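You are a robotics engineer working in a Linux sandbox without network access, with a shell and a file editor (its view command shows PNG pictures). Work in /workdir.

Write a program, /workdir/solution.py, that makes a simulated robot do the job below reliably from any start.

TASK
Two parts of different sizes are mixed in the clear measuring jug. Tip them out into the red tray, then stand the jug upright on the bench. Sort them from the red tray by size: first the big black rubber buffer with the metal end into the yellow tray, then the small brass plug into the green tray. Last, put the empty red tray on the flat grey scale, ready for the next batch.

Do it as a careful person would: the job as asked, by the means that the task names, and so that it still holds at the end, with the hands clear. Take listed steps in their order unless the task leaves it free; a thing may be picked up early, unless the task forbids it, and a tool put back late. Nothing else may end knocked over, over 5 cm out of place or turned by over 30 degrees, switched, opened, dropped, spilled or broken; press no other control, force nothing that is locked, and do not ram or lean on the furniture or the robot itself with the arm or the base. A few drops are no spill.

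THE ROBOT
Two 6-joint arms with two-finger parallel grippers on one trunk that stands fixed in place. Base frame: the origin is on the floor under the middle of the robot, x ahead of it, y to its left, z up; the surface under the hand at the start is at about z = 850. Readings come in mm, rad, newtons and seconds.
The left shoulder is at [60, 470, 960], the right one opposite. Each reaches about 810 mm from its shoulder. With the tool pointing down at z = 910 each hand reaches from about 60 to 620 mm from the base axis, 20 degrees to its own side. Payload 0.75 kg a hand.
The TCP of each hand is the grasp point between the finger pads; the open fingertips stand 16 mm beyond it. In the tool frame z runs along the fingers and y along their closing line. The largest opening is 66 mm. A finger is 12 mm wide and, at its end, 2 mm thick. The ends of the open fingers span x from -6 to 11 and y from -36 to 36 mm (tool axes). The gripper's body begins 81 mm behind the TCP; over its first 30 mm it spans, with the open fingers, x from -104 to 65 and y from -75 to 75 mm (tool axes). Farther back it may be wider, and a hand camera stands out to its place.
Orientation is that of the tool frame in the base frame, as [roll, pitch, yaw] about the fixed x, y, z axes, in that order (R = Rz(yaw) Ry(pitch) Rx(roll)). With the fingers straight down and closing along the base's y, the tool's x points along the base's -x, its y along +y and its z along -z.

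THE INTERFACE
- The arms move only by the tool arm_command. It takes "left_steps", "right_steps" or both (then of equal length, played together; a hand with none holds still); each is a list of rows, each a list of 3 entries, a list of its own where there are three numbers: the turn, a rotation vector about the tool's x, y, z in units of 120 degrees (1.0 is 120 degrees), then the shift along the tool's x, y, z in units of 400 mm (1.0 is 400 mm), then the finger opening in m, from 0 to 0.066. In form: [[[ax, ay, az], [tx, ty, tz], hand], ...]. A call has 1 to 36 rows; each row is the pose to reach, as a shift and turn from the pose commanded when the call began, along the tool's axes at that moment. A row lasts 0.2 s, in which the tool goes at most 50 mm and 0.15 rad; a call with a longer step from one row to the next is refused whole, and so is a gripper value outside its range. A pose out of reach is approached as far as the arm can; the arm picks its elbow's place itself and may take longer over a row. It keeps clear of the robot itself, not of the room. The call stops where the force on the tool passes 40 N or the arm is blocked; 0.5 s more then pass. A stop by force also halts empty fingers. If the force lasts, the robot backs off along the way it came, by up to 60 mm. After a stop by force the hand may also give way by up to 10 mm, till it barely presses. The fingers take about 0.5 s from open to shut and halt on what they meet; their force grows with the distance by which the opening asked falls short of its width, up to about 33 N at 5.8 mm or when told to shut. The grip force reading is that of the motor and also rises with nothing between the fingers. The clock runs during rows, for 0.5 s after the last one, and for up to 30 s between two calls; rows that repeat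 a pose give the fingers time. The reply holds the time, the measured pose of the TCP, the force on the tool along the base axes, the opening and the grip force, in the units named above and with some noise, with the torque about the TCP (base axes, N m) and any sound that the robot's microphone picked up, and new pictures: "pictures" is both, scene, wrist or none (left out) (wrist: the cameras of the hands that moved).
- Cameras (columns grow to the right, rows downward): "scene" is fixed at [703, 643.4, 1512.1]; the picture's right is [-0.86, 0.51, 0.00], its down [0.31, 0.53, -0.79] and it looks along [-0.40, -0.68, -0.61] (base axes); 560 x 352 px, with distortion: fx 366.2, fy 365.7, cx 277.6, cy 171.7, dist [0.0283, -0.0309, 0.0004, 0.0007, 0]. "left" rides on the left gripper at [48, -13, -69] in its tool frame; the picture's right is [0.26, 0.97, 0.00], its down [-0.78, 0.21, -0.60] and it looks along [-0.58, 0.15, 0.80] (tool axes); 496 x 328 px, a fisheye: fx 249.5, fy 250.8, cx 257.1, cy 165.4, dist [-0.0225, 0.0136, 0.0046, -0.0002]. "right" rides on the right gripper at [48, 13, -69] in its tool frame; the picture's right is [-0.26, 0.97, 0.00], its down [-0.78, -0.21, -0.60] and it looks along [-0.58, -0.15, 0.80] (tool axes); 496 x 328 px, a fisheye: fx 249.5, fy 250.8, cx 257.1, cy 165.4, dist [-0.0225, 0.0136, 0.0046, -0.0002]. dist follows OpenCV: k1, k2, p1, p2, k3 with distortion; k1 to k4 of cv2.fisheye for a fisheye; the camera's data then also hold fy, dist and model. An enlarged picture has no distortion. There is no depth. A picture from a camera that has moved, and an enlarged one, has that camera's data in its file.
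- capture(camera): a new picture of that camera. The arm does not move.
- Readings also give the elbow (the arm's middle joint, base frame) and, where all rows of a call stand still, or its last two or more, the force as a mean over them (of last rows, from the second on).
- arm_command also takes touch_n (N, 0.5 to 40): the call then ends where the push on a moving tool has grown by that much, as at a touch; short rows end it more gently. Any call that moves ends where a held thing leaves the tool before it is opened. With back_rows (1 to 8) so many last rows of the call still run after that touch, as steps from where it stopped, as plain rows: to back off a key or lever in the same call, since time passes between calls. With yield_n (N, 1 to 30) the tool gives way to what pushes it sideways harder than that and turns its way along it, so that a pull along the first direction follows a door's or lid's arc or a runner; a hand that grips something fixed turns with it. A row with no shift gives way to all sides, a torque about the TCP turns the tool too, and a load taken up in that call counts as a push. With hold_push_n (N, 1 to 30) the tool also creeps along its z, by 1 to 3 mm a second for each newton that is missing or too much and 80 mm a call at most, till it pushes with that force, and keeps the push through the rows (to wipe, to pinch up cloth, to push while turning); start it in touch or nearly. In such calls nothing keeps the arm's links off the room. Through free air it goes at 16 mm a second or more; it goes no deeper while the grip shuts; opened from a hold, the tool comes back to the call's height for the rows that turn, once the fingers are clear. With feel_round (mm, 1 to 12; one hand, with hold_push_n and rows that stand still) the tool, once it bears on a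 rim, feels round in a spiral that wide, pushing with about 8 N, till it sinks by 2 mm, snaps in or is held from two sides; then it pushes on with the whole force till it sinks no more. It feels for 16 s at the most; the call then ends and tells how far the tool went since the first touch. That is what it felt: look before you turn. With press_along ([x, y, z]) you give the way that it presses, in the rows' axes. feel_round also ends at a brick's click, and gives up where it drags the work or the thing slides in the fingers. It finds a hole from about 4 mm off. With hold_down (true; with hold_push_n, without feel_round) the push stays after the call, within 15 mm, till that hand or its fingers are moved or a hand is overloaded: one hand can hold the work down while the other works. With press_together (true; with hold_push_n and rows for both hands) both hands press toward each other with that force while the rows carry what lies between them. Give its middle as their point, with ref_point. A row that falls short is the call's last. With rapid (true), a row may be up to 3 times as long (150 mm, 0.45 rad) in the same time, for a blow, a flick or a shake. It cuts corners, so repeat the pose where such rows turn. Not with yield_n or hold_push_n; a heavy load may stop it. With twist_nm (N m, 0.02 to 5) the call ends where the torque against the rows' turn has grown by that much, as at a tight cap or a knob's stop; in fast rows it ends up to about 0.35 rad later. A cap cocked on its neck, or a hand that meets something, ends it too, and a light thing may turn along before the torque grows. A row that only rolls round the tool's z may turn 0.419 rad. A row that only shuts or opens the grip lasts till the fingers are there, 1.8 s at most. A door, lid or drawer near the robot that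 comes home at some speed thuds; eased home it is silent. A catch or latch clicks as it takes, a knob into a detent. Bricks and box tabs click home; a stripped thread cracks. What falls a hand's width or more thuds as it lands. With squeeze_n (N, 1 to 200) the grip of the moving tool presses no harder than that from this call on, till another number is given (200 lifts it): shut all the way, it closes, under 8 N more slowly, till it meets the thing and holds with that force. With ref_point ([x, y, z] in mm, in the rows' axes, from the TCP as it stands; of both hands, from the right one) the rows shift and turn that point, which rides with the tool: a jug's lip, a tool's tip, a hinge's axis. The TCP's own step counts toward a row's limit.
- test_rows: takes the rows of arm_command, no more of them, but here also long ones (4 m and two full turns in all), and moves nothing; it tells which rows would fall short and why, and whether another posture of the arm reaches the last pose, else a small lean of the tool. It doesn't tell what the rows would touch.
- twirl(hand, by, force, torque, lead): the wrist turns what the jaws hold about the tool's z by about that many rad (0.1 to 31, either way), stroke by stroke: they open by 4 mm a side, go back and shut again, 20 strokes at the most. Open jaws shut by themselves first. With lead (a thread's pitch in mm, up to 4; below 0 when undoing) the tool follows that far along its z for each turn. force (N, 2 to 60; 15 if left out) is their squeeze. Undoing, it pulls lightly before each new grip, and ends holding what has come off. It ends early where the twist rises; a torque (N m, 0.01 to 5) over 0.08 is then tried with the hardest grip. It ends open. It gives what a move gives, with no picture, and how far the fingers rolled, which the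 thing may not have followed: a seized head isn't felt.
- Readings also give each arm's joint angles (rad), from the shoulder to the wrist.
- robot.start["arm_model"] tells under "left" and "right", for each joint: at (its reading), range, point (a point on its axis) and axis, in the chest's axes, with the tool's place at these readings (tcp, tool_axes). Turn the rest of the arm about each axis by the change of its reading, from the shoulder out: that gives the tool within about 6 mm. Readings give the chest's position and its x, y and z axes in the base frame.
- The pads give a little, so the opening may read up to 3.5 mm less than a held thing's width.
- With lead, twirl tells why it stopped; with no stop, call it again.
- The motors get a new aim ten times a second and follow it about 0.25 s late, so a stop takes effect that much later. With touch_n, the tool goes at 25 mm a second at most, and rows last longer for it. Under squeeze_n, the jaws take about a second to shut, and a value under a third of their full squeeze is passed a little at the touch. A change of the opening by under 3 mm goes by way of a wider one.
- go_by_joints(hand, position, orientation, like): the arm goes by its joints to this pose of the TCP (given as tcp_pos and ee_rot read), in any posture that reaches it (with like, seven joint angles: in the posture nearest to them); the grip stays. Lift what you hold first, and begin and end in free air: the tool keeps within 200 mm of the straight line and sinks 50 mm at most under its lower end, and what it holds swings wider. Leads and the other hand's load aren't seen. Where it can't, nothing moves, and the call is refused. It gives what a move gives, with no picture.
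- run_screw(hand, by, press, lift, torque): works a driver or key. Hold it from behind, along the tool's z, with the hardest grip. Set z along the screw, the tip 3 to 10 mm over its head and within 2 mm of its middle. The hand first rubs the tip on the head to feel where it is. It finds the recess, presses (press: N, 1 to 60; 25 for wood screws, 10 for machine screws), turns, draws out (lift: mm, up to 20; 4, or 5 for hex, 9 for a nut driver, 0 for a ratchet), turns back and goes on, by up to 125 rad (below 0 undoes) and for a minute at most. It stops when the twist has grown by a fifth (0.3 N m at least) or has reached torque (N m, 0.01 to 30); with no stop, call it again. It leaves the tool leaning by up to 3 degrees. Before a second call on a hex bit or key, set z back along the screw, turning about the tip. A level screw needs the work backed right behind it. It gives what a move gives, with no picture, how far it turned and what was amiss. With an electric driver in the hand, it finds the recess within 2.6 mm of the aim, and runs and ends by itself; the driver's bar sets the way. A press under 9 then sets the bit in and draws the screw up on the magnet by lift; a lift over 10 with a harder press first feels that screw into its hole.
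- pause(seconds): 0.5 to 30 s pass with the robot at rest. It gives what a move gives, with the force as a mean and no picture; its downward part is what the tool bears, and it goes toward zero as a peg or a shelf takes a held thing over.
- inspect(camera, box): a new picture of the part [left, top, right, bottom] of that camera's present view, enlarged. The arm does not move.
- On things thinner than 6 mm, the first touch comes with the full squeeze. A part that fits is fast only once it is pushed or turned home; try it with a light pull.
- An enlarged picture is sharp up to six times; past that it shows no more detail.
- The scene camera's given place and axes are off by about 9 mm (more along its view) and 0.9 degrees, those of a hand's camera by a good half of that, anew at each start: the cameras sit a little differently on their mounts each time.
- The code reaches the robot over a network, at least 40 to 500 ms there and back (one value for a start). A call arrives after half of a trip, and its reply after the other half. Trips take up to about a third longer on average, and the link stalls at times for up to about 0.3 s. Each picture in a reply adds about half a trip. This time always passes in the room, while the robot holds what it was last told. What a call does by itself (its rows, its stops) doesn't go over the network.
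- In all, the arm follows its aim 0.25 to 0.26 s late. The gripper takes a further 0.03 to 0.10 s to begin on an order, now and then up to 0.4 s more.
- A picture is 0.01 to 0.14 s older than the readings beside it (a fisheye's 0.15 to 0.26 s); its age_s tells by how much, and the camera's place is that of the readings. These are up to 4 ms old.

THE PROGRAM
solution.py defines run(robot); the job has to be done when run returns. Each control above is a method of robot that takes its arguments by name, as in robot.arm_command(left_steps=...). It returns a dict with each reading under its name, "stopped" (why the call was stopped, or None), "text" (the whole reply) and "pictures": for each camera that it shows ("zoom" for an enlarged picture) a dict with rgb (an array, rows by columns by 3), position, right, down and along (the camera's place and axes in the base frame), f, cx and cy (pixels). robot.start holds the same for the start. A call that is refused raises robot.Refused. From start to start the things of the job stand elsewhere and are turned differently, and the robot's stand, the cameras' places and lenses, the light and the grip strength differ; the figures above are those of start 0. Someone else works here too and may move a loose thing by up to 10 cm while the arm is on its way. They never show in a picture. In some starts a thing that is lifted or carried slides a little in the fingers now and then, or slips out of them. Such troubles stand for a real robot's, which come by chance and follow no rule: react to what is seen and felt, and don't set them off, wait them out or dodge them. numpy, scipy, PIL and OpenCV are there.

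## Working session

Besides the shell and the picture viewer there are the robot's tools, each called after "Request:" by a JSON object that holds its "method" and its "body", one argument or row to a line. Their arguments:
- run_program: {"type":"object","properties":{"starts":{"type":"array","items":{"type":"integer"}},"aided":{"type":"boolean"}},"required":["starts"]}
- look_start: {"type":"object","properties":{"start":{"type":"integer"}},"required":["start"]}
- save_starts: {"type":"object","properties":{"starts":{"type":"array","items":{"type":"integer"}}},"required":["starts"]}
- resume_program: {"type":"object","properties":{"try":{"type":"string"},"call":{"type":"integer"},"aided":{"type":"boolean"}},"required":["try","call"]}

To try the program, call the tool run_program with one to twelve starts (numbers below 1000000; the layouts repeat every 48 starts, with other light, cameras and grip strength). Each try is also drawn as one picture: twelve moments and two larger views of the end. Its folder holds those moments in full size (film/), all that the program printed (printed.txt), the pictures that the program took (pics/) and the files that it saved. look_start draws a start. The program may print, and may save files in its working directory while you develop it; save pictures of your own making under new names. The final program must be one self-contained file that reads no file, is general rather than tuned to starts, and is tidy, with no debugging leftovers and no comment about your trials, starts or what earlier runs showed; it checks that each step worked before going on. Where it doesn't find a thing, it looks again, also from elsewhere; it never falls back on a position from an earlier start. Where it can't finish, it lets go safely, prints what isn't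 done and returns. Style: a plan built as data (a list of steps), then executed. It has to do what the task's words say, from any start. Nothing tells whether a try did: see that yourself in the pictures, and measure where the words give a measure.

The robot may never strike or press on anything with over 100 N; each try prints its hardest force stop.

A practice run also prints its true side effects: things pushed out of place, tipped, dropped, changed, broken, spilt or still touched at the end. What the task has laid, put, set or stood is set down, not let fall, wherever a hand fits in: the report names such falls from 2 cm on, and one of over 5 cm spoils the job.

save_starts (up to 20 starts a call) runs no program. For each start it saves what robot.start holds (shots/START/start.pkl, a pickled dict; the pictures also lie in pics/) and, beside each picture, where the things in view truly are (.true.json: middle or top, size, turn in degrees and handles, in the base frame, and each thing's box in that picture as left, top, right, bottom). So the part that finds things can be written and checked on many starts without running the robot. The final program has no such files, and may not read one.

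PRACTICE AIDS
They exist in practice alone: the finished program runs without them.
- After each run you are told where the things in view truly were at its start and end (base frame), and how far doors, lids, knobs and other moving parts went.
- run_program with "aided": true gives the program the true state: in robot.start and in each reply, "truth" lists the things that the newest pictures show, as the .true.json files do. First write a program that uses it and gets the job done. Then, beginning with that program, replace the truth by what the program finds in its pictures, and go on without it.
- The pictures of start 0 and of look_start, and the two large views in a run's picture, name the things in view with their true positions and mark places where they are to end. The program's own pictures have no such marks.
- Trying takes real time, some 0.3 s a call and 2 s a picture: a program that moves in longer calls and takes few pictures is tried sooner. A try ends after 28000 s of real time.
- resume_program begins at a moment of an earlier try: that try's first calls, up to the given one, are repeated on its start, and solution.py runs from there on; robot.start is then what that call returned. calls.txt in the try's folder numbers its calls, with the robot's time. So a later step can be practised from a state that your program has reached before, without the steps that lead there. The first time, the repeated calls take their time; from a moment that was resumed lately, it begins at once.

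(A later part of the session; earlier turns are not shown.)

Request:
{"method": "run_program", "body": {
  "starts": [6,7,8,9,10,11,12,13],
  "aided": true
}}

```text
start 6: the program ran to its end; ended at 416 s after 168 calls; force stops 0; side effects: none; picture: runs/012_start6/film.png
truly, at the start (base frame, mm): measuring jug middle [286.0, 135.0, 922.0], turned -90.0 degrees; parts tray middle [312.0, -106.0, 867.0], turned -15.0 degrees; packing top top [600.0, -5.0, 850.0], turned -90.0 degrees; rubber buffer middle [286.0, 130.0, 879.0], turned -90.0 degrees; parts tray middle [451.0, 94.0, 867.0], turned -4.0 degrees; brass plug middle [286.0, 170.0, 869.0], turned -90.0 degrees; parts tray middle [575.0, -132.0, 867.0], turned -22.0 degrees; flat scale pan top [344.0, -300.0, 868.0], turned -90.0 degrees; flat scale middle [326.0, -300.0, 859.0], turned -90.0 degrees; flat scale tare button middle [240.0, -355.0, 869.0], slid to -0.0 (shut 0.0, open 2.0)
truly, at the end (base frame, mm): measuring jug middle [337.0, 253.0, 922.0], turned -93.0 degrees; parts tray middle [345.0, -301.0, 885.0], turned -91.0 degrees; packing top top [600.0, -5.0, 850.0], turned -90.0 degrees; rubber buffer middle [473.0, 107.0, 874.0], turned 177.0 degrees; parts tray middle [451.0, 93.0, 867.0], turned -4.0 degrees; brass plug middle [589.0, -111.0, 867.0], turned 49.0 degrees; parts tray middle [575.0, -132.0, 867.0], turned -22.0 degrees; flat scale pan top [344.0, -300.0, 868.0], turned -90.0 degrees; sponge middle [256.0, 500.0, 866.0]; flat scale tare button middle [240.0, -355.0, 869.0], slid to -0.0 (shut 0.0, open 2.0); emergency stop button middle [490.0, -575.0, 920.0], slid to 0.0 (shut 0.0, open 8.0); flat scale middle [326.0, -300.0, 859.0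], turned -90.0 degrees; reset button middle [490.0, -643.0, 901.0], slid to -0.0 (shut 0.0, open 4.0); main switch middle [560.0, -575.0, 908.0], turned to 90.0 degrees (shut 0.0, open 90.0); microfibre cloth middle [515.0, 394.0, 862.0]; stop button middle [490.0, -711.0, 901.0], slid to -0.0 (shut 0.0, open 4.0)
truly, parts that move: flat scale tare button slides from 0 (shut) to 2 (open) mm: -0 at the start, -0 to -0 on the way, -0 at the end; emergency stop button slides from 0 (shut) to 8 (open) mm: 0 at the start, 0 to 0 on the way, 0 at the end; reset button slides from 0 (shut) to 4 (open) mm: -0 at the start, -0 to -0 on the way, -0 at the end; main switch turns from 0 (shut) to 90 (open) degrees: 90 at the start, 90 to 90 on the way, 90 at the end; stop button slides from 0 (shut) to 4 (open) mm: -0 at the start, -0 to -0 on the way, -0 at the end; roller direction switch turns from 0 (shut) to 90 (open) degrees: 90 at the start, 90 to 90 on the way, 90 at the end; mode switch turns from 0 (shut) to 90 (open) degrees: 0 at the start, 0 to 0 on the way, 0 at the end; print button slides from 0 (shut) to 4 (open) mm: -0 at the start, -0 to -0 on the way, -0 at the end
Could not tip the parts into the red tray and stand the jug upright: the jug is no longer where it was.
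Could not put the red tray on the scale: it slipped from the right hand.
Done.

start 7: the program ran to its end; ended at 198 s after 92 calls; force stops 0; side effects: none; picture: runs/012_start7/film.png
truly, at the start (base frame, mm): measuring jug middle [253.0, 235.0, 922.0], turned -90.0 degrees; parts tray middle [276.0, 20.0, 867.0], turned -8.0 degrees; packing top top [600.0, 95.0, 850.0], turned -90.0 degrees; rubber buffer middle [253.0, 230.0, 879.0], turned -90.0 degrees; parts tray middle [427.0, 213.0, 867.0], turned 118.0 degrees; brass plug middle [253.0, 270.0, 869.0], turned -90.0 degrees; parts tray middle [540.0, -54.0, 867.0], turned -1.0 degrees; flat scale pan top [311.0, -200.0, 868.0], turned -90.0 degrees; emergency stop button middle [490.0, -475.0, 920.0], slid to 0.0 (shut 0.0, open 8.0); reset button middle [490.0, -543.0, 901.0], slid to -0.0 (shut 0.0, open 4.0); stop button middle [490.0, -611.0, 901.0], slid to -0.0 (shut 0.0, open 4.0); main switch middle [560.0, -475.0, 908.0], turned to 90.0 degrees (shut 0.0, open 90.0); roller direction switch middle [560.0, -543.0, 907.0], turned to 90.0 degrees (shut 0.0, open 90.0); start button middle [490.0, -679.0, 901.0], slid to -0.0 (shut 0.0, open 4.0); flat scale tare button middle [207.0, -255.0, 869.0], slid to -0.0 (shut 0.0, open 2.0); mode switch middle [560.0, -611.0, 907.0], turned to 0.0 degrees (shut 0.0, open 90.0)
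truly, at the end (base frame, mm): measuring jug middle [271.0, 176.0, 922.0], turned -91.0 degrees; parts tray middle [292.0, 41.0, 867.0], turned -9.0 degrees; packing top top [600.0, 95.0, 850.0], turned -90.0 degrees; rubber buffer middle [262.0, 61.0, 874.0], turned 168.0 degrees; parts tray middle [427.0, 213.0, 867.0], turned 118.0 degrees; brass plug middle [357.0, 65.0, 867.0], turned -121.0 degrees; parts tray middle [540.0, -54.0, 867.0], turned -1.0 degrees; flat scale pan top [311.0, -200.0, 868.0], turned -90.0 degrees; emergency stop button middle [490.0, -475.0, 920.0], slid to 0.0 (shut 0.0, open 8.0); sponge middle [223.0, 600.0, 866.0]; reset button middle [490.0, -543.0, 901.0], slid to -0.0 (shut 0.0, open 4.0); spray bottle middle [510.0, 630.0, 985.0], turned -70.0 degrees; stop button middle [490.0, -611.0, 901.0], slid to -0.0 (shut 0.0, open 4.0); main switch middle [560.0, -475.0, 908.0], turned to 90.0 degrees (shut 0.0, open 90.0); roller direction switch middle [560.0, -543.0, 907.0], turned to 90.0 degrees (shut 0.0, open 90.0); microfibre cloth middle [515.0, 494.0, 862.0]
truly, parts that move: emergency stop button slides from 0 (shut) to 8 (open) mm: 0 at the start, 0 to 0 on the way, 0 at the end; reset button slides from 0 (shut) to 4 (open) mm: -0 at the start, -0 to -0 on the way, -0 at the end; stop button slides from 0 (shut) to 4 (open) mm: -0 at the start, -0 to -0 on the way, -0 at the end; main switch turns from 0 (shut) to 90 (open) degrees: 90 at the start, 90 to 90 on the way, 90 at the end; roller direction switch turns from 0 (shut) to 90 (open) degrees: 90 at the start, 90 to 90 on the way, 90 at the end; start button slides from 0 (shut) to 4 (open) mm: -0 at the start, -0 to -0 on the way, -0 at the end; flat scale tare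 button slides from 0 (shut) to 2 (open) mm: -0 at the start, -0 to -0 on the way, -0 at the end; mode switch turns from 0 (shut) to 90 (open) degrees: 0 at the start, 0 to 0 on the way, 0 at the end
Could not put the buffer into the yellow tray: the fingers cannot get at the buffer.
Could not put the buffer into the yellow tray: the fingers cannot get at the buffer.
Could not put the buffer into the yellow tray: the fingers cannot get at the buffer.
Could not put the buffer into the yellow tray: the fingers cannot get at the buffer.
Could not put the buffer into the yellow tray: the fingers cannot get at the buffer.
Not done: put the buffer into the yellow tray; put the plug into the green tray; put the red tray on the scale; take the hands clear.

start 8: the program ran to its end; ended at 361 s after 161 calls; force stops 0; side effects: none; picture: runs/012_start8/film.png
truly, at the start (base frame, mm): measuring jug middle [431.0, 285.0, 922.0], turned -90.0 degrees; parts tray middle [358.0, 20.0, 867.0], turned 180.0 degrees; packing top top [650.0, 145.0, 850.0], turned -90.0 degrees; rubber buffer middle [431.0, 280.0, 879.0], turned -90.0 degrees; parts tray middle [615.0, 252.0, 867.0], turned -172.0 degrees; brass plug middle [431.0, 320.0, 869.0], turned -90.0 degrees; parts tray middle [635.0, 55.0, 867.0], turned 88.0 degrees; flat scale pan top [489.0, -150.0, 868.0], turned -90.0 degrees; flat scale tare button middle [385.0, -205.0, 869.0], slid to -0.0 (shut 0.0, open 2.0); flat scale middle [471.0, -150.0, 859.0], turned -90.0 degrees
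truly, at the end (base frame, mm): measuring jug middle [448.0, 412.0, 922.0], turned -81.0 degrees; parts tray middle [491.0, -152.0, 885.0], turned 89.0 degrees; packing top top [650.0, 145.0, 850.0], turned -90.0 degrees; rubber buffer middle [622.0, 251.0, 879.0], turned -127.0 degrees; parts tray middle [615.0, 252.0, 867.0], turned -172.0 degrees; brass plug middle [639.0, 75.0, 867.0], turned 63.0 degrees; parts tray middle [635.0, 55.0, 867.0], turned 88.0 degrees; flat scale pan top [489.0, -150.0, 868.0], turned -90.0 degrees; emergency stop button middle [540.0, -425.0, 920.0], slid to 0.0 (shut 0.0, open 8.0); reset button middle [540.0, -493.0, 901.0], slid to -0.0 (shut 0.0, open 4.0); sponge middle [401.0, 650.0, 866.0]; stop button middle [540.0, -561.0, 901.0], slid to -0.0 (shut 0.0, open 4.0); start button middle [540.0, -629.0, 901.0], slid to -0.0 (shut 0.0, open 4.0); flat scale tare button middle [385.0, -205.0, 869.0], slid to -0.0 (shut 0.0, open 2.0); roller direction switch middle [610.0, -493.0, 907.0], turned to 90.0 degrees (shut 0.0, open 90.0); main switch middle [610.0, -425.0, 908.0], turned to 90.0 degrees (shut 0.0, open 90.0)
truly, parts that move: flat scale tare button slides from 0 (shut) to 2 (open) mm: -0 at the start, -0 to -0 on the way, -0 at the end; emergency stop button slides from 0 (shut) to 8 (open) mm: 0 at the start, 0 to 0 on the way, 0 at the end; reset button slides from 0 (shut) to 4 (open) mm: -0 at the start, -0 to -0 on the way, -0 at the end; stop button slides from 0 (shut) to 4 (open) mm: -0 at the start, -0 to -0 on the way, -0 at the end; start button slides from 0 (shut) to 4 (open) mm: -0 at the start, -0 to -0 on the way, -0 at the end; roller direction switch turns from 0 (shut) to 90 (open) degrees: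 90 at the start, 90 to 90 on the way, 90 at the end; main switch turns from 0 (shut) to 90 (open) degrees: 90 at the start, 90 to 90 on the way, 90 at the end; mode switch turns from 0 (shut) to 90 (open) degrees: 0 at the start, 0 to 0 on the way, 0 at the end
Could not put the plug into the green tray: it slipped from the left hand.
Done.

start 9: the program ran to its end; ended at 309 s after 137 calls; force stops 0; side effects: none; picture: runs/012_start9/film.png
truly, at the start (base frame, mm): measuring jug middle [320.0, 172.0, 922.0], turned -90.0 degrees; parts tray middle [361.0, -69.0, 867.0], turned 175.0 degrees; packing top top [600.0, 95.0, 850.0], turned -90.0 degrees; rubber buffer middle [320.0, 167.0, 879.0], turned -90.0 degrees; parts tray middle [485.0, 112.0, 867.0], turned -175.0 degrees; brass plug middle [320.0, 207.0, 869.0], turned -90.0 degrees; parts tray middle [554.0, -35.0, 867.0], turned -177.0 degrees; flat scale pan top [378.0, -263.0, 868.0], turned -90.0 degrees; flat scale middle [360.0, -263.0, 859.0], turned -90.0 degrees; flat scale tare button middle [274.0, -318.0, 869.0], slid to -0.0 (shut 0.0, open 2.0)
truly, at the end (base frame, mm): measuring jug middle [342.0, 295.0, 922.0], turned -92.0 degrees; parts tray middle [379.0, -262.0, 885.0], turned 90.0 degrees; packing top top [600.0, 95.0, 850.0], turned -90.0 degrees; rubber buffer middle [486.0, 110.0, 873.0], turned 140.0 degrees; parts tray middle [485.0, 112.0, 867.0], turned -175.0 degrees; brass plug middle [517.0, -44.0, 867.0], turned -68.0 degrees; parts tray middle [558.0, -34.0, 867.0], turned -179.0 degrees; flat scale pan top [378.0, -263.0, 868.0], turned -90.0 degrees; emergency stop button middle [490.0, -475.0, 920.0], slid to 0.0 (shut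 0.0, open 8.0); flat scale tare button middle [274.0, -318.0, 869.0], slid to -0.0 (shut 0.0, open 2.0); reset button middle [490.0, -543.0, 901.0], slid to -0.0 (shut 0.0, open 4.0); stop button middle [490.0, -611.0, 901.0], slid to -0.0 (shut 0.0, open 4.0); flat scale middle [360.0, -263.0, 859.0], turned -90.0 degrees; main switch middle [560.0, -475.0, 908.0], turned to 90.0 degrees (shut 0.0, open 90.0); roller direction switch middle [560.0, -543.0, 907.0], turned to 90.0 degrees (shut 0.0, open 90.0); start button middle [490.0, -679.0, 901.0], slid to -0.0 (shut 0.0, open 4.0)
truly, parts that move: flat scale tare button slides from 0 (shut) to 2 (open) mm: -0 at the start, -0 to -0 on the way, -0 at the end; emergency stop button slides from 0 (shut) to 8 (open) mm: 0 at the start, 0 to 0 on the way, 0 at the end; reset button slides from 0 (shut) to 4 (open) mm: -0 at the start, -0 to -0 on the way, -0 at the end; stop button slides from 0 (shut) to 4 (open) mm: -0 at the start, -0 to -0 on the way, -0 at the end; main switch turns from 0 (shut) to 90 (open) degrees: 90 at the start, 90 to 90 on the way, 90 at the end; roller direction switch turns from 0 (shut) to 90 (open) degrees: 90 at the start, 90 to 90 on the way, 90 at the end; start button slides from 0 (shut) to 4 (open) mm: -0 at the start, -0 to -0 on the way, -0 at the end; read button slides from 0 (shut) to 4 (open) mm: -0 at the start, -0 to -0 on the way, -0 at the end
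Done.

start 10: the program ran to its end; ended at 399 s after 160 calls; force stops 0; side effects: none; picture: runs/012_start10/film.png
truly, at the start (base frame, mm): measuring jug middle [320.0, 224.0, 922.0], turned -90.0 degrees; parts tray middle [363.0, 1.0, 867.0], turned -6.0 degrees; packing top top [600.0, 45.0, 850.0], turned -90.0 degrees; rubber buffer middle [320.0, 219.0, 879.0], turned -90.0 degrees; parts tray middle [515.0, 189.0, 867.0], turned 144.0 degrees; brass plug middle [320.0, 259.0, 869.0], turned -90.0 degrees; parts tray middle [562.0, -15.0, 867.0], turned 178.0 degrees; flat scale pan top [378.0, -211.0, 868.0], turned -90.0 degrees; flat scale middle [360.0, -211.0, 859.0], turned -90.0 degrees; flat scale tare button middle [274.0, -266.0, 869.0], slid to -0.0 (shut 0.0, open 2.0); microfibre cloth middle [515.0, 444.0, 862.0]
truly, at the end (base frame, mm): measuring jug middle [368.0, 346.0, 922.0], turned -94.0 degrees; parts tray middle [379.0, -209.0, 885.0], turned -90.0 degrees; packing top top [600.0, 45.0, 850.0], turned -90.0 degrees; rubber buffer middle [515.0, 194.0, 874.0], turned -29.0 degrees; parts tray middle [515.0, 189.0, 867.0], turned 144.0 degrees; brass plug middle [567.0, -14.0, 867.0], turned -179.0 degrees; parts tray middle [560.0, -16.0, 867.0], turned 178.0 degrees; flat scale pan top [378.0, -211.0, 868.0], turned -90.0 degrees; emergency stop button middle [490.0, -525.0, 920.0], slid to 0.0 (shut 0.0, open 8.0); flat scale tare button middle [274.0, -266.0, 869.0], slid to -0.0 (shut 0.0, open 2.0); reset button middle [490.0, -593.0, 901.0], slid to -0.0 (shut 0.0, open 4.0); main switch middle [560.0, -525.0, 908.0], turned to 90.0 degrees (shut 0.0, open 90.0); stop button middle [490.0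, -661.0, 901.0], slid to -0.0 (shut 0.0, open 4.0); roller direction switch middle [560.0, -593.0, 907.0], turned to 90.0 degrees (shut 0.0, open 90.0); flat scale middle [360.0, -211.0, 859.0], turned -90.0 degrees; mode switch middle [560.0, -661.0, 907.0], turned to 0.0 degrees (shut 0.0, open 90.0)
truly, parts that move: flat scale tare button slides from 0 (shut) to 2 (open) mm: -0 at the start, -0 to -0 on the way, -0 at the end; emergency stop button slides from 0 (shut) to 8 (open) mm: 0 at the start, 0 to 0 on the way, 0 at the end; reset button slides from 0 (shut) to 4 (open) mm: -0 at the start, -0 to -0 on the way, -0 at the end; main switch turns from 0 (shut) to 90 (open) degrees: 90 at the start, 90 to 90 on the way, 90 at the end; stop button slides from 0 (shut) to 4 (open) mm: -0 at the start, -0 to -0 on the way, -0 at the end; mode switch turns from 0 (shut) to 90 (open) degrees: 0 at the start, 0 to 0 on the way, 0 at the end; start button slides from 0 (shut) to 4 (open) mm: -0 at the start, -0 to -0 on the way, -0 at the end; roller direction switch turns from 0 (shut) to 90 (open) degrees: 90 at the start, 90 to 90 on the way, 90 at the end
Could not put the plug into the green tray: it slipped from the right hand.
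Done.

start 11: the program ran to its end; ended at 344 s after 146 calls; force stops 0; side effects: none; picture: runs/012_start11/film.png
truly, at the start (base frame, mm): measuring jug middle [277.0, 285.0, 922.0], turned -90.0 degrees; parts tray middle [332.0, 49.0, 867.0], turned 162.0 degrees; packing top top [600.0, 145.0, 850.0], turned -90.0 degrees; rubber buffer middle [277.0, 280.0, 879.0], turned -90.0 degrees; parts tray middle [487.0, 263.0, 867.0], turned -67.0 degrees; brass plug middle [277.0, 320.0, 869.0], turned -90.0 degrees; parts tray middle [546.0, 73.0, 867.0], turned 178.0 degrees; flat scale pan top [335.0, -150.0, 868.0], turned -90.0 degrees; emergency stop button middle [490.0, -425.0, 920.0], slid to 0.0 (shut 0.0, open 8.0); reset button middle [490.0, -493.0, 901.0], slid to -0.0 (shut 0.0, open 4.0); stop button middle [490.0, -561.0, 901.0], slid to -0.0 (shut 0.0, open 4.0); start button middle [490.0, -629.0, 901.0], slid to -0.0 (shut 0.0, open 4.0); roller direction switch middle [560.0, -493.0, 907.0], turned to 90.0 degrees (shut 0.0, open 90.0); main switch middle [560.0, -425.0, 908.0], turned to 90.0 degrees (shut 0.0, open 90.0); mode switch middle [560.0, -561.0, 907.0], turned to 0.0 degrees (shut 0.0, open 90.0); speed dial middle [490.0, -697.0, 906.0], turned to 45.0 degrees (shut 0.0, open 90.0)
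truly, at the end (base frame, mm): measuring jug middle [277.0, 286.0, 922.0], turned -92.0 degrees; parts tray middle [335.0, -149.0, 885.0], turned 90.0 degrees; packing top top [600.0, 145.0, 850.0], turned -90.0 degrees; rubber buffer middle [488.0, 264.0, 873.0], turned -55.0 degrees; parts tray middle [486.0, 262.0, 867.0], turned -67.0 degrees; brass plug middle [548.0, 50.0, 867.0], turned -91.0 degrees; parts tray middle [543.0, 74.0, 867.0], turned 178.0 degrees; flat scale pan top [335.0, -150.0, 868.0], turned -90.0 degrees; emergency stop button middle [490.0, -425.0, 920.0], slid to 0.0 (shut 0.0, open 8.0); reset button middle [490.0, -493.0, 901.0], slid to -0.0 (shut 0.0, open 4.0); sponge middle [247.0, 650.0, 866.0]; stop button middle [490.0, -561.0, 901.0], slid to -0.0 (shut 0.0, open 4.0); start button middle [490.0, -629.0, 901.0], slid to -0.0 (shut 0.0, open 4.0); main switch middle [560.0, -425.0, 908.0], turned to 90.0 degrees (shut 0.0, open 90.0); roller direction switch middle [560.0, -493.0, 907.0], turned to 90.0 degrees (shut 0.0, open 90.0); flat scale tare button middle [231.0, -205.0, 869.0], slid to -0.0 (shut 0.0, open 2.0)
truly, parts that move: emergency stop button slides from 0 (shut) to 8 (open) mm: 0 at the start, 0 to 0 on the way, 0 at the end; reset button slides from 0 (shut) to 4 (open) mm: -0 at the start, -0 to -0 on the way, -0 at the end; stop button slides from 0 (shut) to 4 (open) mm: -0 at the start, -0 to -0 on the way, -0 at the end; start button slides from 0 (shut) to 4 (open) mm: -0 at the start, -0 to -0 on the way, -0 at the end; roller direction switch turns from 0 (shut) to 90 (open) degrees: 90 at the start, 90 to 90 on the way, 90 at the end; main switch turns from 0 (shut) to 90 (open) degrees: 90 at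 the start, 90 to 90 on the way, 90 at the end; mode switch turns from 0 (shut) to 90 (open) degrees: 0 at the start, 0 to 0 on the way, 0 at the end; speed dial turns from 0 (shut) to 90 (open) degrees: 45 at the start, 45 to 45 on the way, 45 at the end
Done.

start 12: the program ran to its end; ended at 331 s after 142 calls; force stops 0; side effects: none; picture: runs/012_start12/film.png
truly, at the start (base frame, mm): measuring jug middle [266.0, 235.0, 922.0], turned -90.0 degrees; parts tray middle [277.0, 11.0, 867.0], turned 175.0 degrees; packing top top [600.0, 95.0, 850.0], turned -90.0 degrees; rubber buffer middle [266.0, 230.0, 879.0], turned -90.0 degrees; parts tray middle [420.0, 188.0, 867.0], turned 89.0 degrees; brass plug middle [266.0, 270.0, 869.0], turned -90.0 degrees; parts tray middle [565.0, -17.0, 867.0], turned 154.0 degrees; flat scale pan top [324.0, -200.0, 868.0], turned -90.0 degrees; emergency stop button middle [490.0, -475.0, 920.0], slid to 0.0 (shut 0.0, open 8.0); reset button middle [490.0, -543.0, 901.0], slid to -0.0 (shut 0.0, open 4.0); stop button middle [490.0, -611.0, 901.0], slid to -0.0 (shut 0.0, open 4.0); main switch middle [560.0, -475.0, 908.0], turned to 90.0 degrees (shut 0.0, open 90.0); roller direction switch middle [560.0, -543.0, 907.0], turned to 90.0 degrees (shut 0.0, open 90.0); flat scale tare button middle [220.0, -255.0, 869.0], slid to -0.0 (shut 0.0, open 2.0); start button middle [490.0, -679.0, 901.0], slid to -0.0 (shut 0.0, open 4.0); mode switch middle [560.0, -611.0, 907.0], turned to 0.0 degrees (shut 0.0, open 90.0)
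truly, at the end (base frame, mm): measuring jug middle [294.0, 218.0, 922.0], turned -87.0 degrees; parts tray middle [325.0, -200.0, 885.0], turned 90.0 degrees; packing top top [600.0, 95.0, 850.0], turned -90.0 degrees; rubber buffer middle [419.0, 155.0, 879.0], turned 1.0 degrees; parts tray middle [422.0, 191.0, 867.0], turned 88.0 degrees; brass plug middle [549.0, -5.0, 867.0], turned -126.0 degrees; parts tray middle [565.0, -17.0, 867.0], turned 154.0 degrees; flat scale pan top [324.0, -200.0, 868.0], turned -90.0 degrees; emergency stop button middle [490.0, -475.0, 920.0], slid to 0.0 (shut 0.0, open 8.0); reset button middle [490.0, -543.0, 901.0], slid to -0.0 (shut 0.0, open 4.0); spray bottle middle [510.0, 630.0, 985.0], turned -70.0 degrees; flat scale tare button middle [220.0, -255.0, 869.0], slid to -0.0 (shut 0.0, open 2.0); stop button middle [490.0, -611.0, 901.0], slid to -0.0 (shut 0.0, open 4.0); main switch middle [560.0, -475.0, 908.0], turned to 90.0 degrees (shut 0.0, open 90.0); microfibre cloth middle [515.0, 494.0, 862.0]; roller direction switch middle [560.0, -543.0, 907.0], turned to 90.0 degrees (shut 0.0, open 90.0)
truly, parts that move: emergency stop button slides from 0 (shut) to 8 (open) mm: 0 at the start, 0 to 0 on the way, 0 at the end; reset button slides from 0 (shut) to 4 (open) mm: -0 at the start, -0 to -0 on the way, -0 at the end; stop button slides from 0 (shut) to 4 (open) mm: -0 at the start, -0 to -0 on the way, -0 at the end; main switch turns from 0 (shut) to 90 (open) degrees: 90 at the start, 90 to 90 on the way, 90 at the end; roller direction switch turns from 0 (shut) to 90 (open) degrees: 90 at the start, 90 to 90 on the way, 90 at the end; flat scale tare button slides from 0 (shut) to 2 (open) mm: -0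 at the start, -0 to -0 on the way, -0 at the end; start button slides from 0 (shut) to 4 (open) mm: -0 at the start, -0 to -0 on the way, -0 at the end; mode switch turns from 0 (shut) to 90 (open) degrees: 0 at the start, 0 to 0 on the way, 0 at the end
Done.

start 13: the program ran to its end; ended at 361 s after 143 calls; force stops 0; side effects: none; picture: runs/012_start13/film.png
truly, at the start (base frame, mm): measuring jug middle [320.0, 282.0, 922.0], turned -90.0 degrees; parts tray middle [327.0, 31.0, 867.0], turned -169.0 degrees; packing top top [600.0, 95.0, 850.0], turned -90.0 degrees; rubber buffer middle [320.0, 277.0, 879.0], turned -90.0 degrees; parts tray middle [523.0, 185.0, 867.0], turned 92.0 degrees; brass plug middle [320.0, 317.0, 869.0], turned -90.0 degrees; parts tray middle [581.0, -43.0, 867.0], turned 10.0 degrees; flat scale pan top [378.0, -153.0, 868.0], turned -90.0 degrees; emergency stop button middle [490.0, -475.0, 920.0], slid to 0.0 (shut 0.0, open 8.0); reset button middle [490.0, -543.0, 901.0], slid to -0.0 (shut 0.0, open 4.0); stop button middle [490.0, -611.0, 901.0], slid to -0.0 (shut 0.0, open 4.0); main switch middle [560.0, -475.0, 908.0], turned to 90.0 degrees (shut 0.0, open 90.0); roller direction switch middle [560.0, -543.0, 907.0], turned to 90.0 degrees (shut 0.0, open 90.0); start button middle [490.0, -679.0, 901.0], slid to -0.0 (shut 0.0, open 4.0); mode switch middle [560.0, -611.0, 907.0], turned to 0.0 degrees (shut 0.0, open 90.0); flat scale tare button middle [274.0, -208.0, 869.0], slid to -0.0 (shut 0.0, open 2.0)
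truly, at the end (base frame, mm): measuring jug middle [375.0, 400.0, 922.0], turned -83.0 degrees; parts tray middle [378.0, -155.0, 885.0], turned 89.0 degrees; packing top top [600.0, 95.0, 850.0], turned -90.0 degrees; rubber buffer middle [529.0, 185.0, 874.0], turned 90.0 degrees; parts tray middle [523.0, 185.0, 867.0], turned 92.0 degrees; brass plug middle [565.0, -46.0, 867.0], turned -143.0 degrees; parts tray middle [581.0, -43.0, 867.0], turned 9.0 degrees; flat scale pan top [378.0, -153.0, 868.0], turned -90.0 degrees; emergency stop button middle [490.0, -475.0, 920.0], slid to 0.0 (shut 0.0, open 8.0); sponge middle [290.0, 647.0, 866.0]; reset button middle [490.0, -543.0, 901.0], slid to -0.0 (shut 0.0, open 4.0); spray bottle middle [510.0, 630.0, 985.0], turned -70.0 degrees; stop button middle [490.0, -611.0, 901.0], slid to -0.0 (shut 0.0, open 4.0); main switch middle [560.0, -475.0, 908.0], turned to 90.0 degrees (shut 0.0, open 90.0); microfibre cloth middle [515.0, 494.0, 862.0]; flat scale tare button middle [274.0, -208.0, 869.0], slid to -0.0 (shut 0.0, open 2.0)
truly, parts that move: emergency stop button slides from 0 (shut) to 8 (open) mm: 0 at the start, 0 to 0 on the way, 0 at the end; reset button slides from 0 (shut) to 4 (open) mm: -0 at the start, -0 to -0 on the way, -0 at the end; stop button slides from 0 (shut) to 4 (open) mm: -0 at the start, -0 to -0 on the way, -0 at the end; main switch turns from 0 (shut) to 90 (open) degrees: 90 at the start, 90 to 90 on the way, 90 at the end; roller direction switch turns from 0 (shut) to 90 (open) degrees: 90 at the start, 90 to 90 on the way, 90 at the end; start button slides from 0 (shut) to 4 (open) mm: -0 at the start, -0 to -0 on the way, -0 at the end; mode switch turns from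 0 (shut) to 90 (open) degrees: 0 at the start, 0 to 0 on the way, 0 at the end; flat scale tare button slides from 0 (shut) to 2 (open) mm: -0 at the start, -0 to -0 on the way, -0 at the end
Done.
```

```bash
cd /workdir/dev; python dg.py 012; sed -n '1,60p' ../runs/012_start7/notes.txt | grep -v "look scene" | cut -c1-130 | head -42
```

```text
start10 jug .66 .46 .46 | gap 5.9 36.8 29.0 22.4 2.0 | buff .83@90 .83@90 .79@90 .64@90 .72@84 -.01@14 .03@90 | plug .85@102 .69@98 .82@101 .74@95 .81@95 .80@92 .72@92 .62@89 .77@95 | grasp l8.8/54/40 l7.7/54/40 r8.3/44/30 r7.2/44/30 r7.2/38/24 r6.3/38/24 | scale .89 .71 .66 | cpu 94
      [103] STOP stopped in row 11 (right hand): the held thing left the tool; the comm
      [103] FAIL it slipped from the right hand
start11 jug .64 .53 .54 | gap 6.5 29.2 29.4 2.0 | buff .76@90 .75@90 .70@90 .85@90 .72@90 | plug .80@92 .73@101 .77@90 .66@93 .84@95 .74@99 | grasp l7.1/44/30 l5.9/44/30 l7.1/39/30 l5.5/39/30 | scale .88 .76 .71 | cpu 78
start12 jug .65 .44 .30 .75 | gap 9.0 38.5 29.4 2.1 | buff .87@1 .88@2 .82@0 .88@0 .74@16 .14@90 | plug .85@93 .78@94 .82@95 .73@96 .79@95 .66@90 | grasp l8.7/54/40 l7.5/54/40 r8.3/44/30 r7.1/44/30 | scale .87 .82 .71 | cpu 92
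start13 jug .64 .76 .63 .52 .45 | gap 9.9 6.4 29.4 2.2 | buff .87@90 .87@90 .87@90 .90@90 .83@88 .21@97 | plug .74@100 .83@101 .81@99 .85@95 .77@94 | grasp l5.2/14/8 l3.5/14/8 r7.4/39/30 r6.5/39/30 | scale .90 .74 .74 | cpu 85
start6 jug .72 .38 .65 .43 .38 | gap 9.2 37.2 29.3 2.4 2.1 | buff .68@120 .78@90 .71@90 .74@90 .46@90 | plug .72@90 .74@96 .74@88 .70@94 .79@95 .65@89 | grasp r8.8/54/40 r7.7/54/40 r8.3/44/30 r7.2/44/30 | scale .92 .78 .68 .59 | cpu 97
      [15] FAIL the jug is no longer where it was
      [139] STOP stopped in row 7 (right hand): the held thing left the tool; the comma
      [139] FAIL it slipped from the right hand
start7 jug .61 .50 .44 | gap 7.6 | buff .73@90 .72@90 .72@90 .73@91 .71@90 .72@91 .71@90 .74@91 .71@90 .74@90 .72@90 | plug .77@89 .81@91 .81@91 .82@90 .82@91 .82@90 | grasp None None None None None | cpu 93
      [66] FAIL the fingers cannot get at the buffer
      [72] FAIL the fingers cannot get at the buffer
      [78] FAIL the fingers cannot get at the buffer
      [84] FAIL the fingers cannot get at the buffer
      [90] FAIL the fingers cannot get at the buffer
start8 jug .64 .48 .56 | gap 6.7 37.9 29.9 30.2 2.2 | buff .87@2 .90@1 .87@2 .90@1 .57@20 -.08@8 .10@5 | plug .86@108 .76@101 .85@99 .81@100 .83@101 .80@94 .84@98 .93@97 .76@96 | grasp l8.8/54/40 l7.7/54/40 l7.4/39/30 l6.1/39/30 l8.2/45/31 l6.7/45/31 | scale .94 .74 .67 | cpu 87
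      [100] STOP stopped in row 9 (left hand): the held thing left the tool; the comman
      [100] FAIL it slipped from the left hand
start9 jug .66 .41 .41 | gap 9.1 29.0 22.3 2.3 | buff .83@86 .82@85 .76@88 .78@88 .74@89 .00@0 | plug .92@7 .84@2 .93@6 .85@0 .95@0 .81@95 | grasp l6.9/44/30 l5.8/44/30 r7.7/38/24 r6.6/38/24 | scale .92 .75 .62 | cpu 87
[0] == get_bearings
[4] look left r  red [282.7  19.   -7.9]
[5] look right   red [282.7  19.   -7.9]
[5] == empty_jug red
[7] look left gr  red [269.3  11.3  -7.4]
[7] spot_jug (0.71 [244.  244.    1.6])
[9] look left ry  red [268.1  12.9  -7.4]
[10] fit_jug 0.61 [244.  245.5   1.6]
[14] look left gr  red [268.9  15.   -7.4]
[14] refit_jug 0.50 [244.  245.5   1.6]
[19] follow left touch err [-0.1 -1.4  1.6]
[20] close_in left err [ 1.3  0.4 -0.2] gap 7.60
[24] look left   red [268.6  14.7  -7.5]
[31] look left   red [269.   15.6  -7.3]
[34] look left   red [268.9  15.5  -7.3]
[37] look left   red [268.8  15.4  -7.3]
[40] look left   red [268.7  15.3  -7.3]
[43] look left   red [268.7  15.3  -7.3]
[48] follow left touch err [ 0.8 -1.9  2.1]
[51] put_down left <[263.5  90.2 937.1] tilt120 yaw3>
[53] look left gr  red [281.1  36.3  -8.9]
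[53] refit_jug 0.44 [261.3 184.1   1.6]
[56] look left r  red [280.7  36.1  -8.8]
[57] fit_part buffer 1 <[250.7  54.1 874. ] tilt90 yaw-120> 0.73
[59] look left r  red [280.6  36.   -8.7]
[60] fit_part plug 1 <[344.6  58.5 869.5] tilt89 yaw52> 0.77
[60] == bring buffer red
[60] == bring plug red
[60] == bring buffer yellow
[62] look left r  red [280.3  35.7  -8.7]
[63] fit_part buffer 1 <[250.1  54.2 874. ] tilt90 yaw-120> 0.72
[65] look left r  red [280.5  36.6  -8.7]
[66] fit_part buffer 2 <[250.2  55.1 874. ] tilt90 yaw-120> 0.72
[66] fit_part plug 2 <[344.7  59.1 867.6] tilt91 yaw58> 0.81
[66] plan_grasp buffer None
[66] FAILED the fingers cannot get at the buffer
[66] == g False
[66] let_go
[66] == bring buffer yellow
[68] look left r  red [280.3  36.5  -8.7]
[69] fit_part buffer 1 <[249.3  55.5 874.1] tilt91 yaw84> 0.73
[71] look left r  red [280.4  36.5  -8.7]
```

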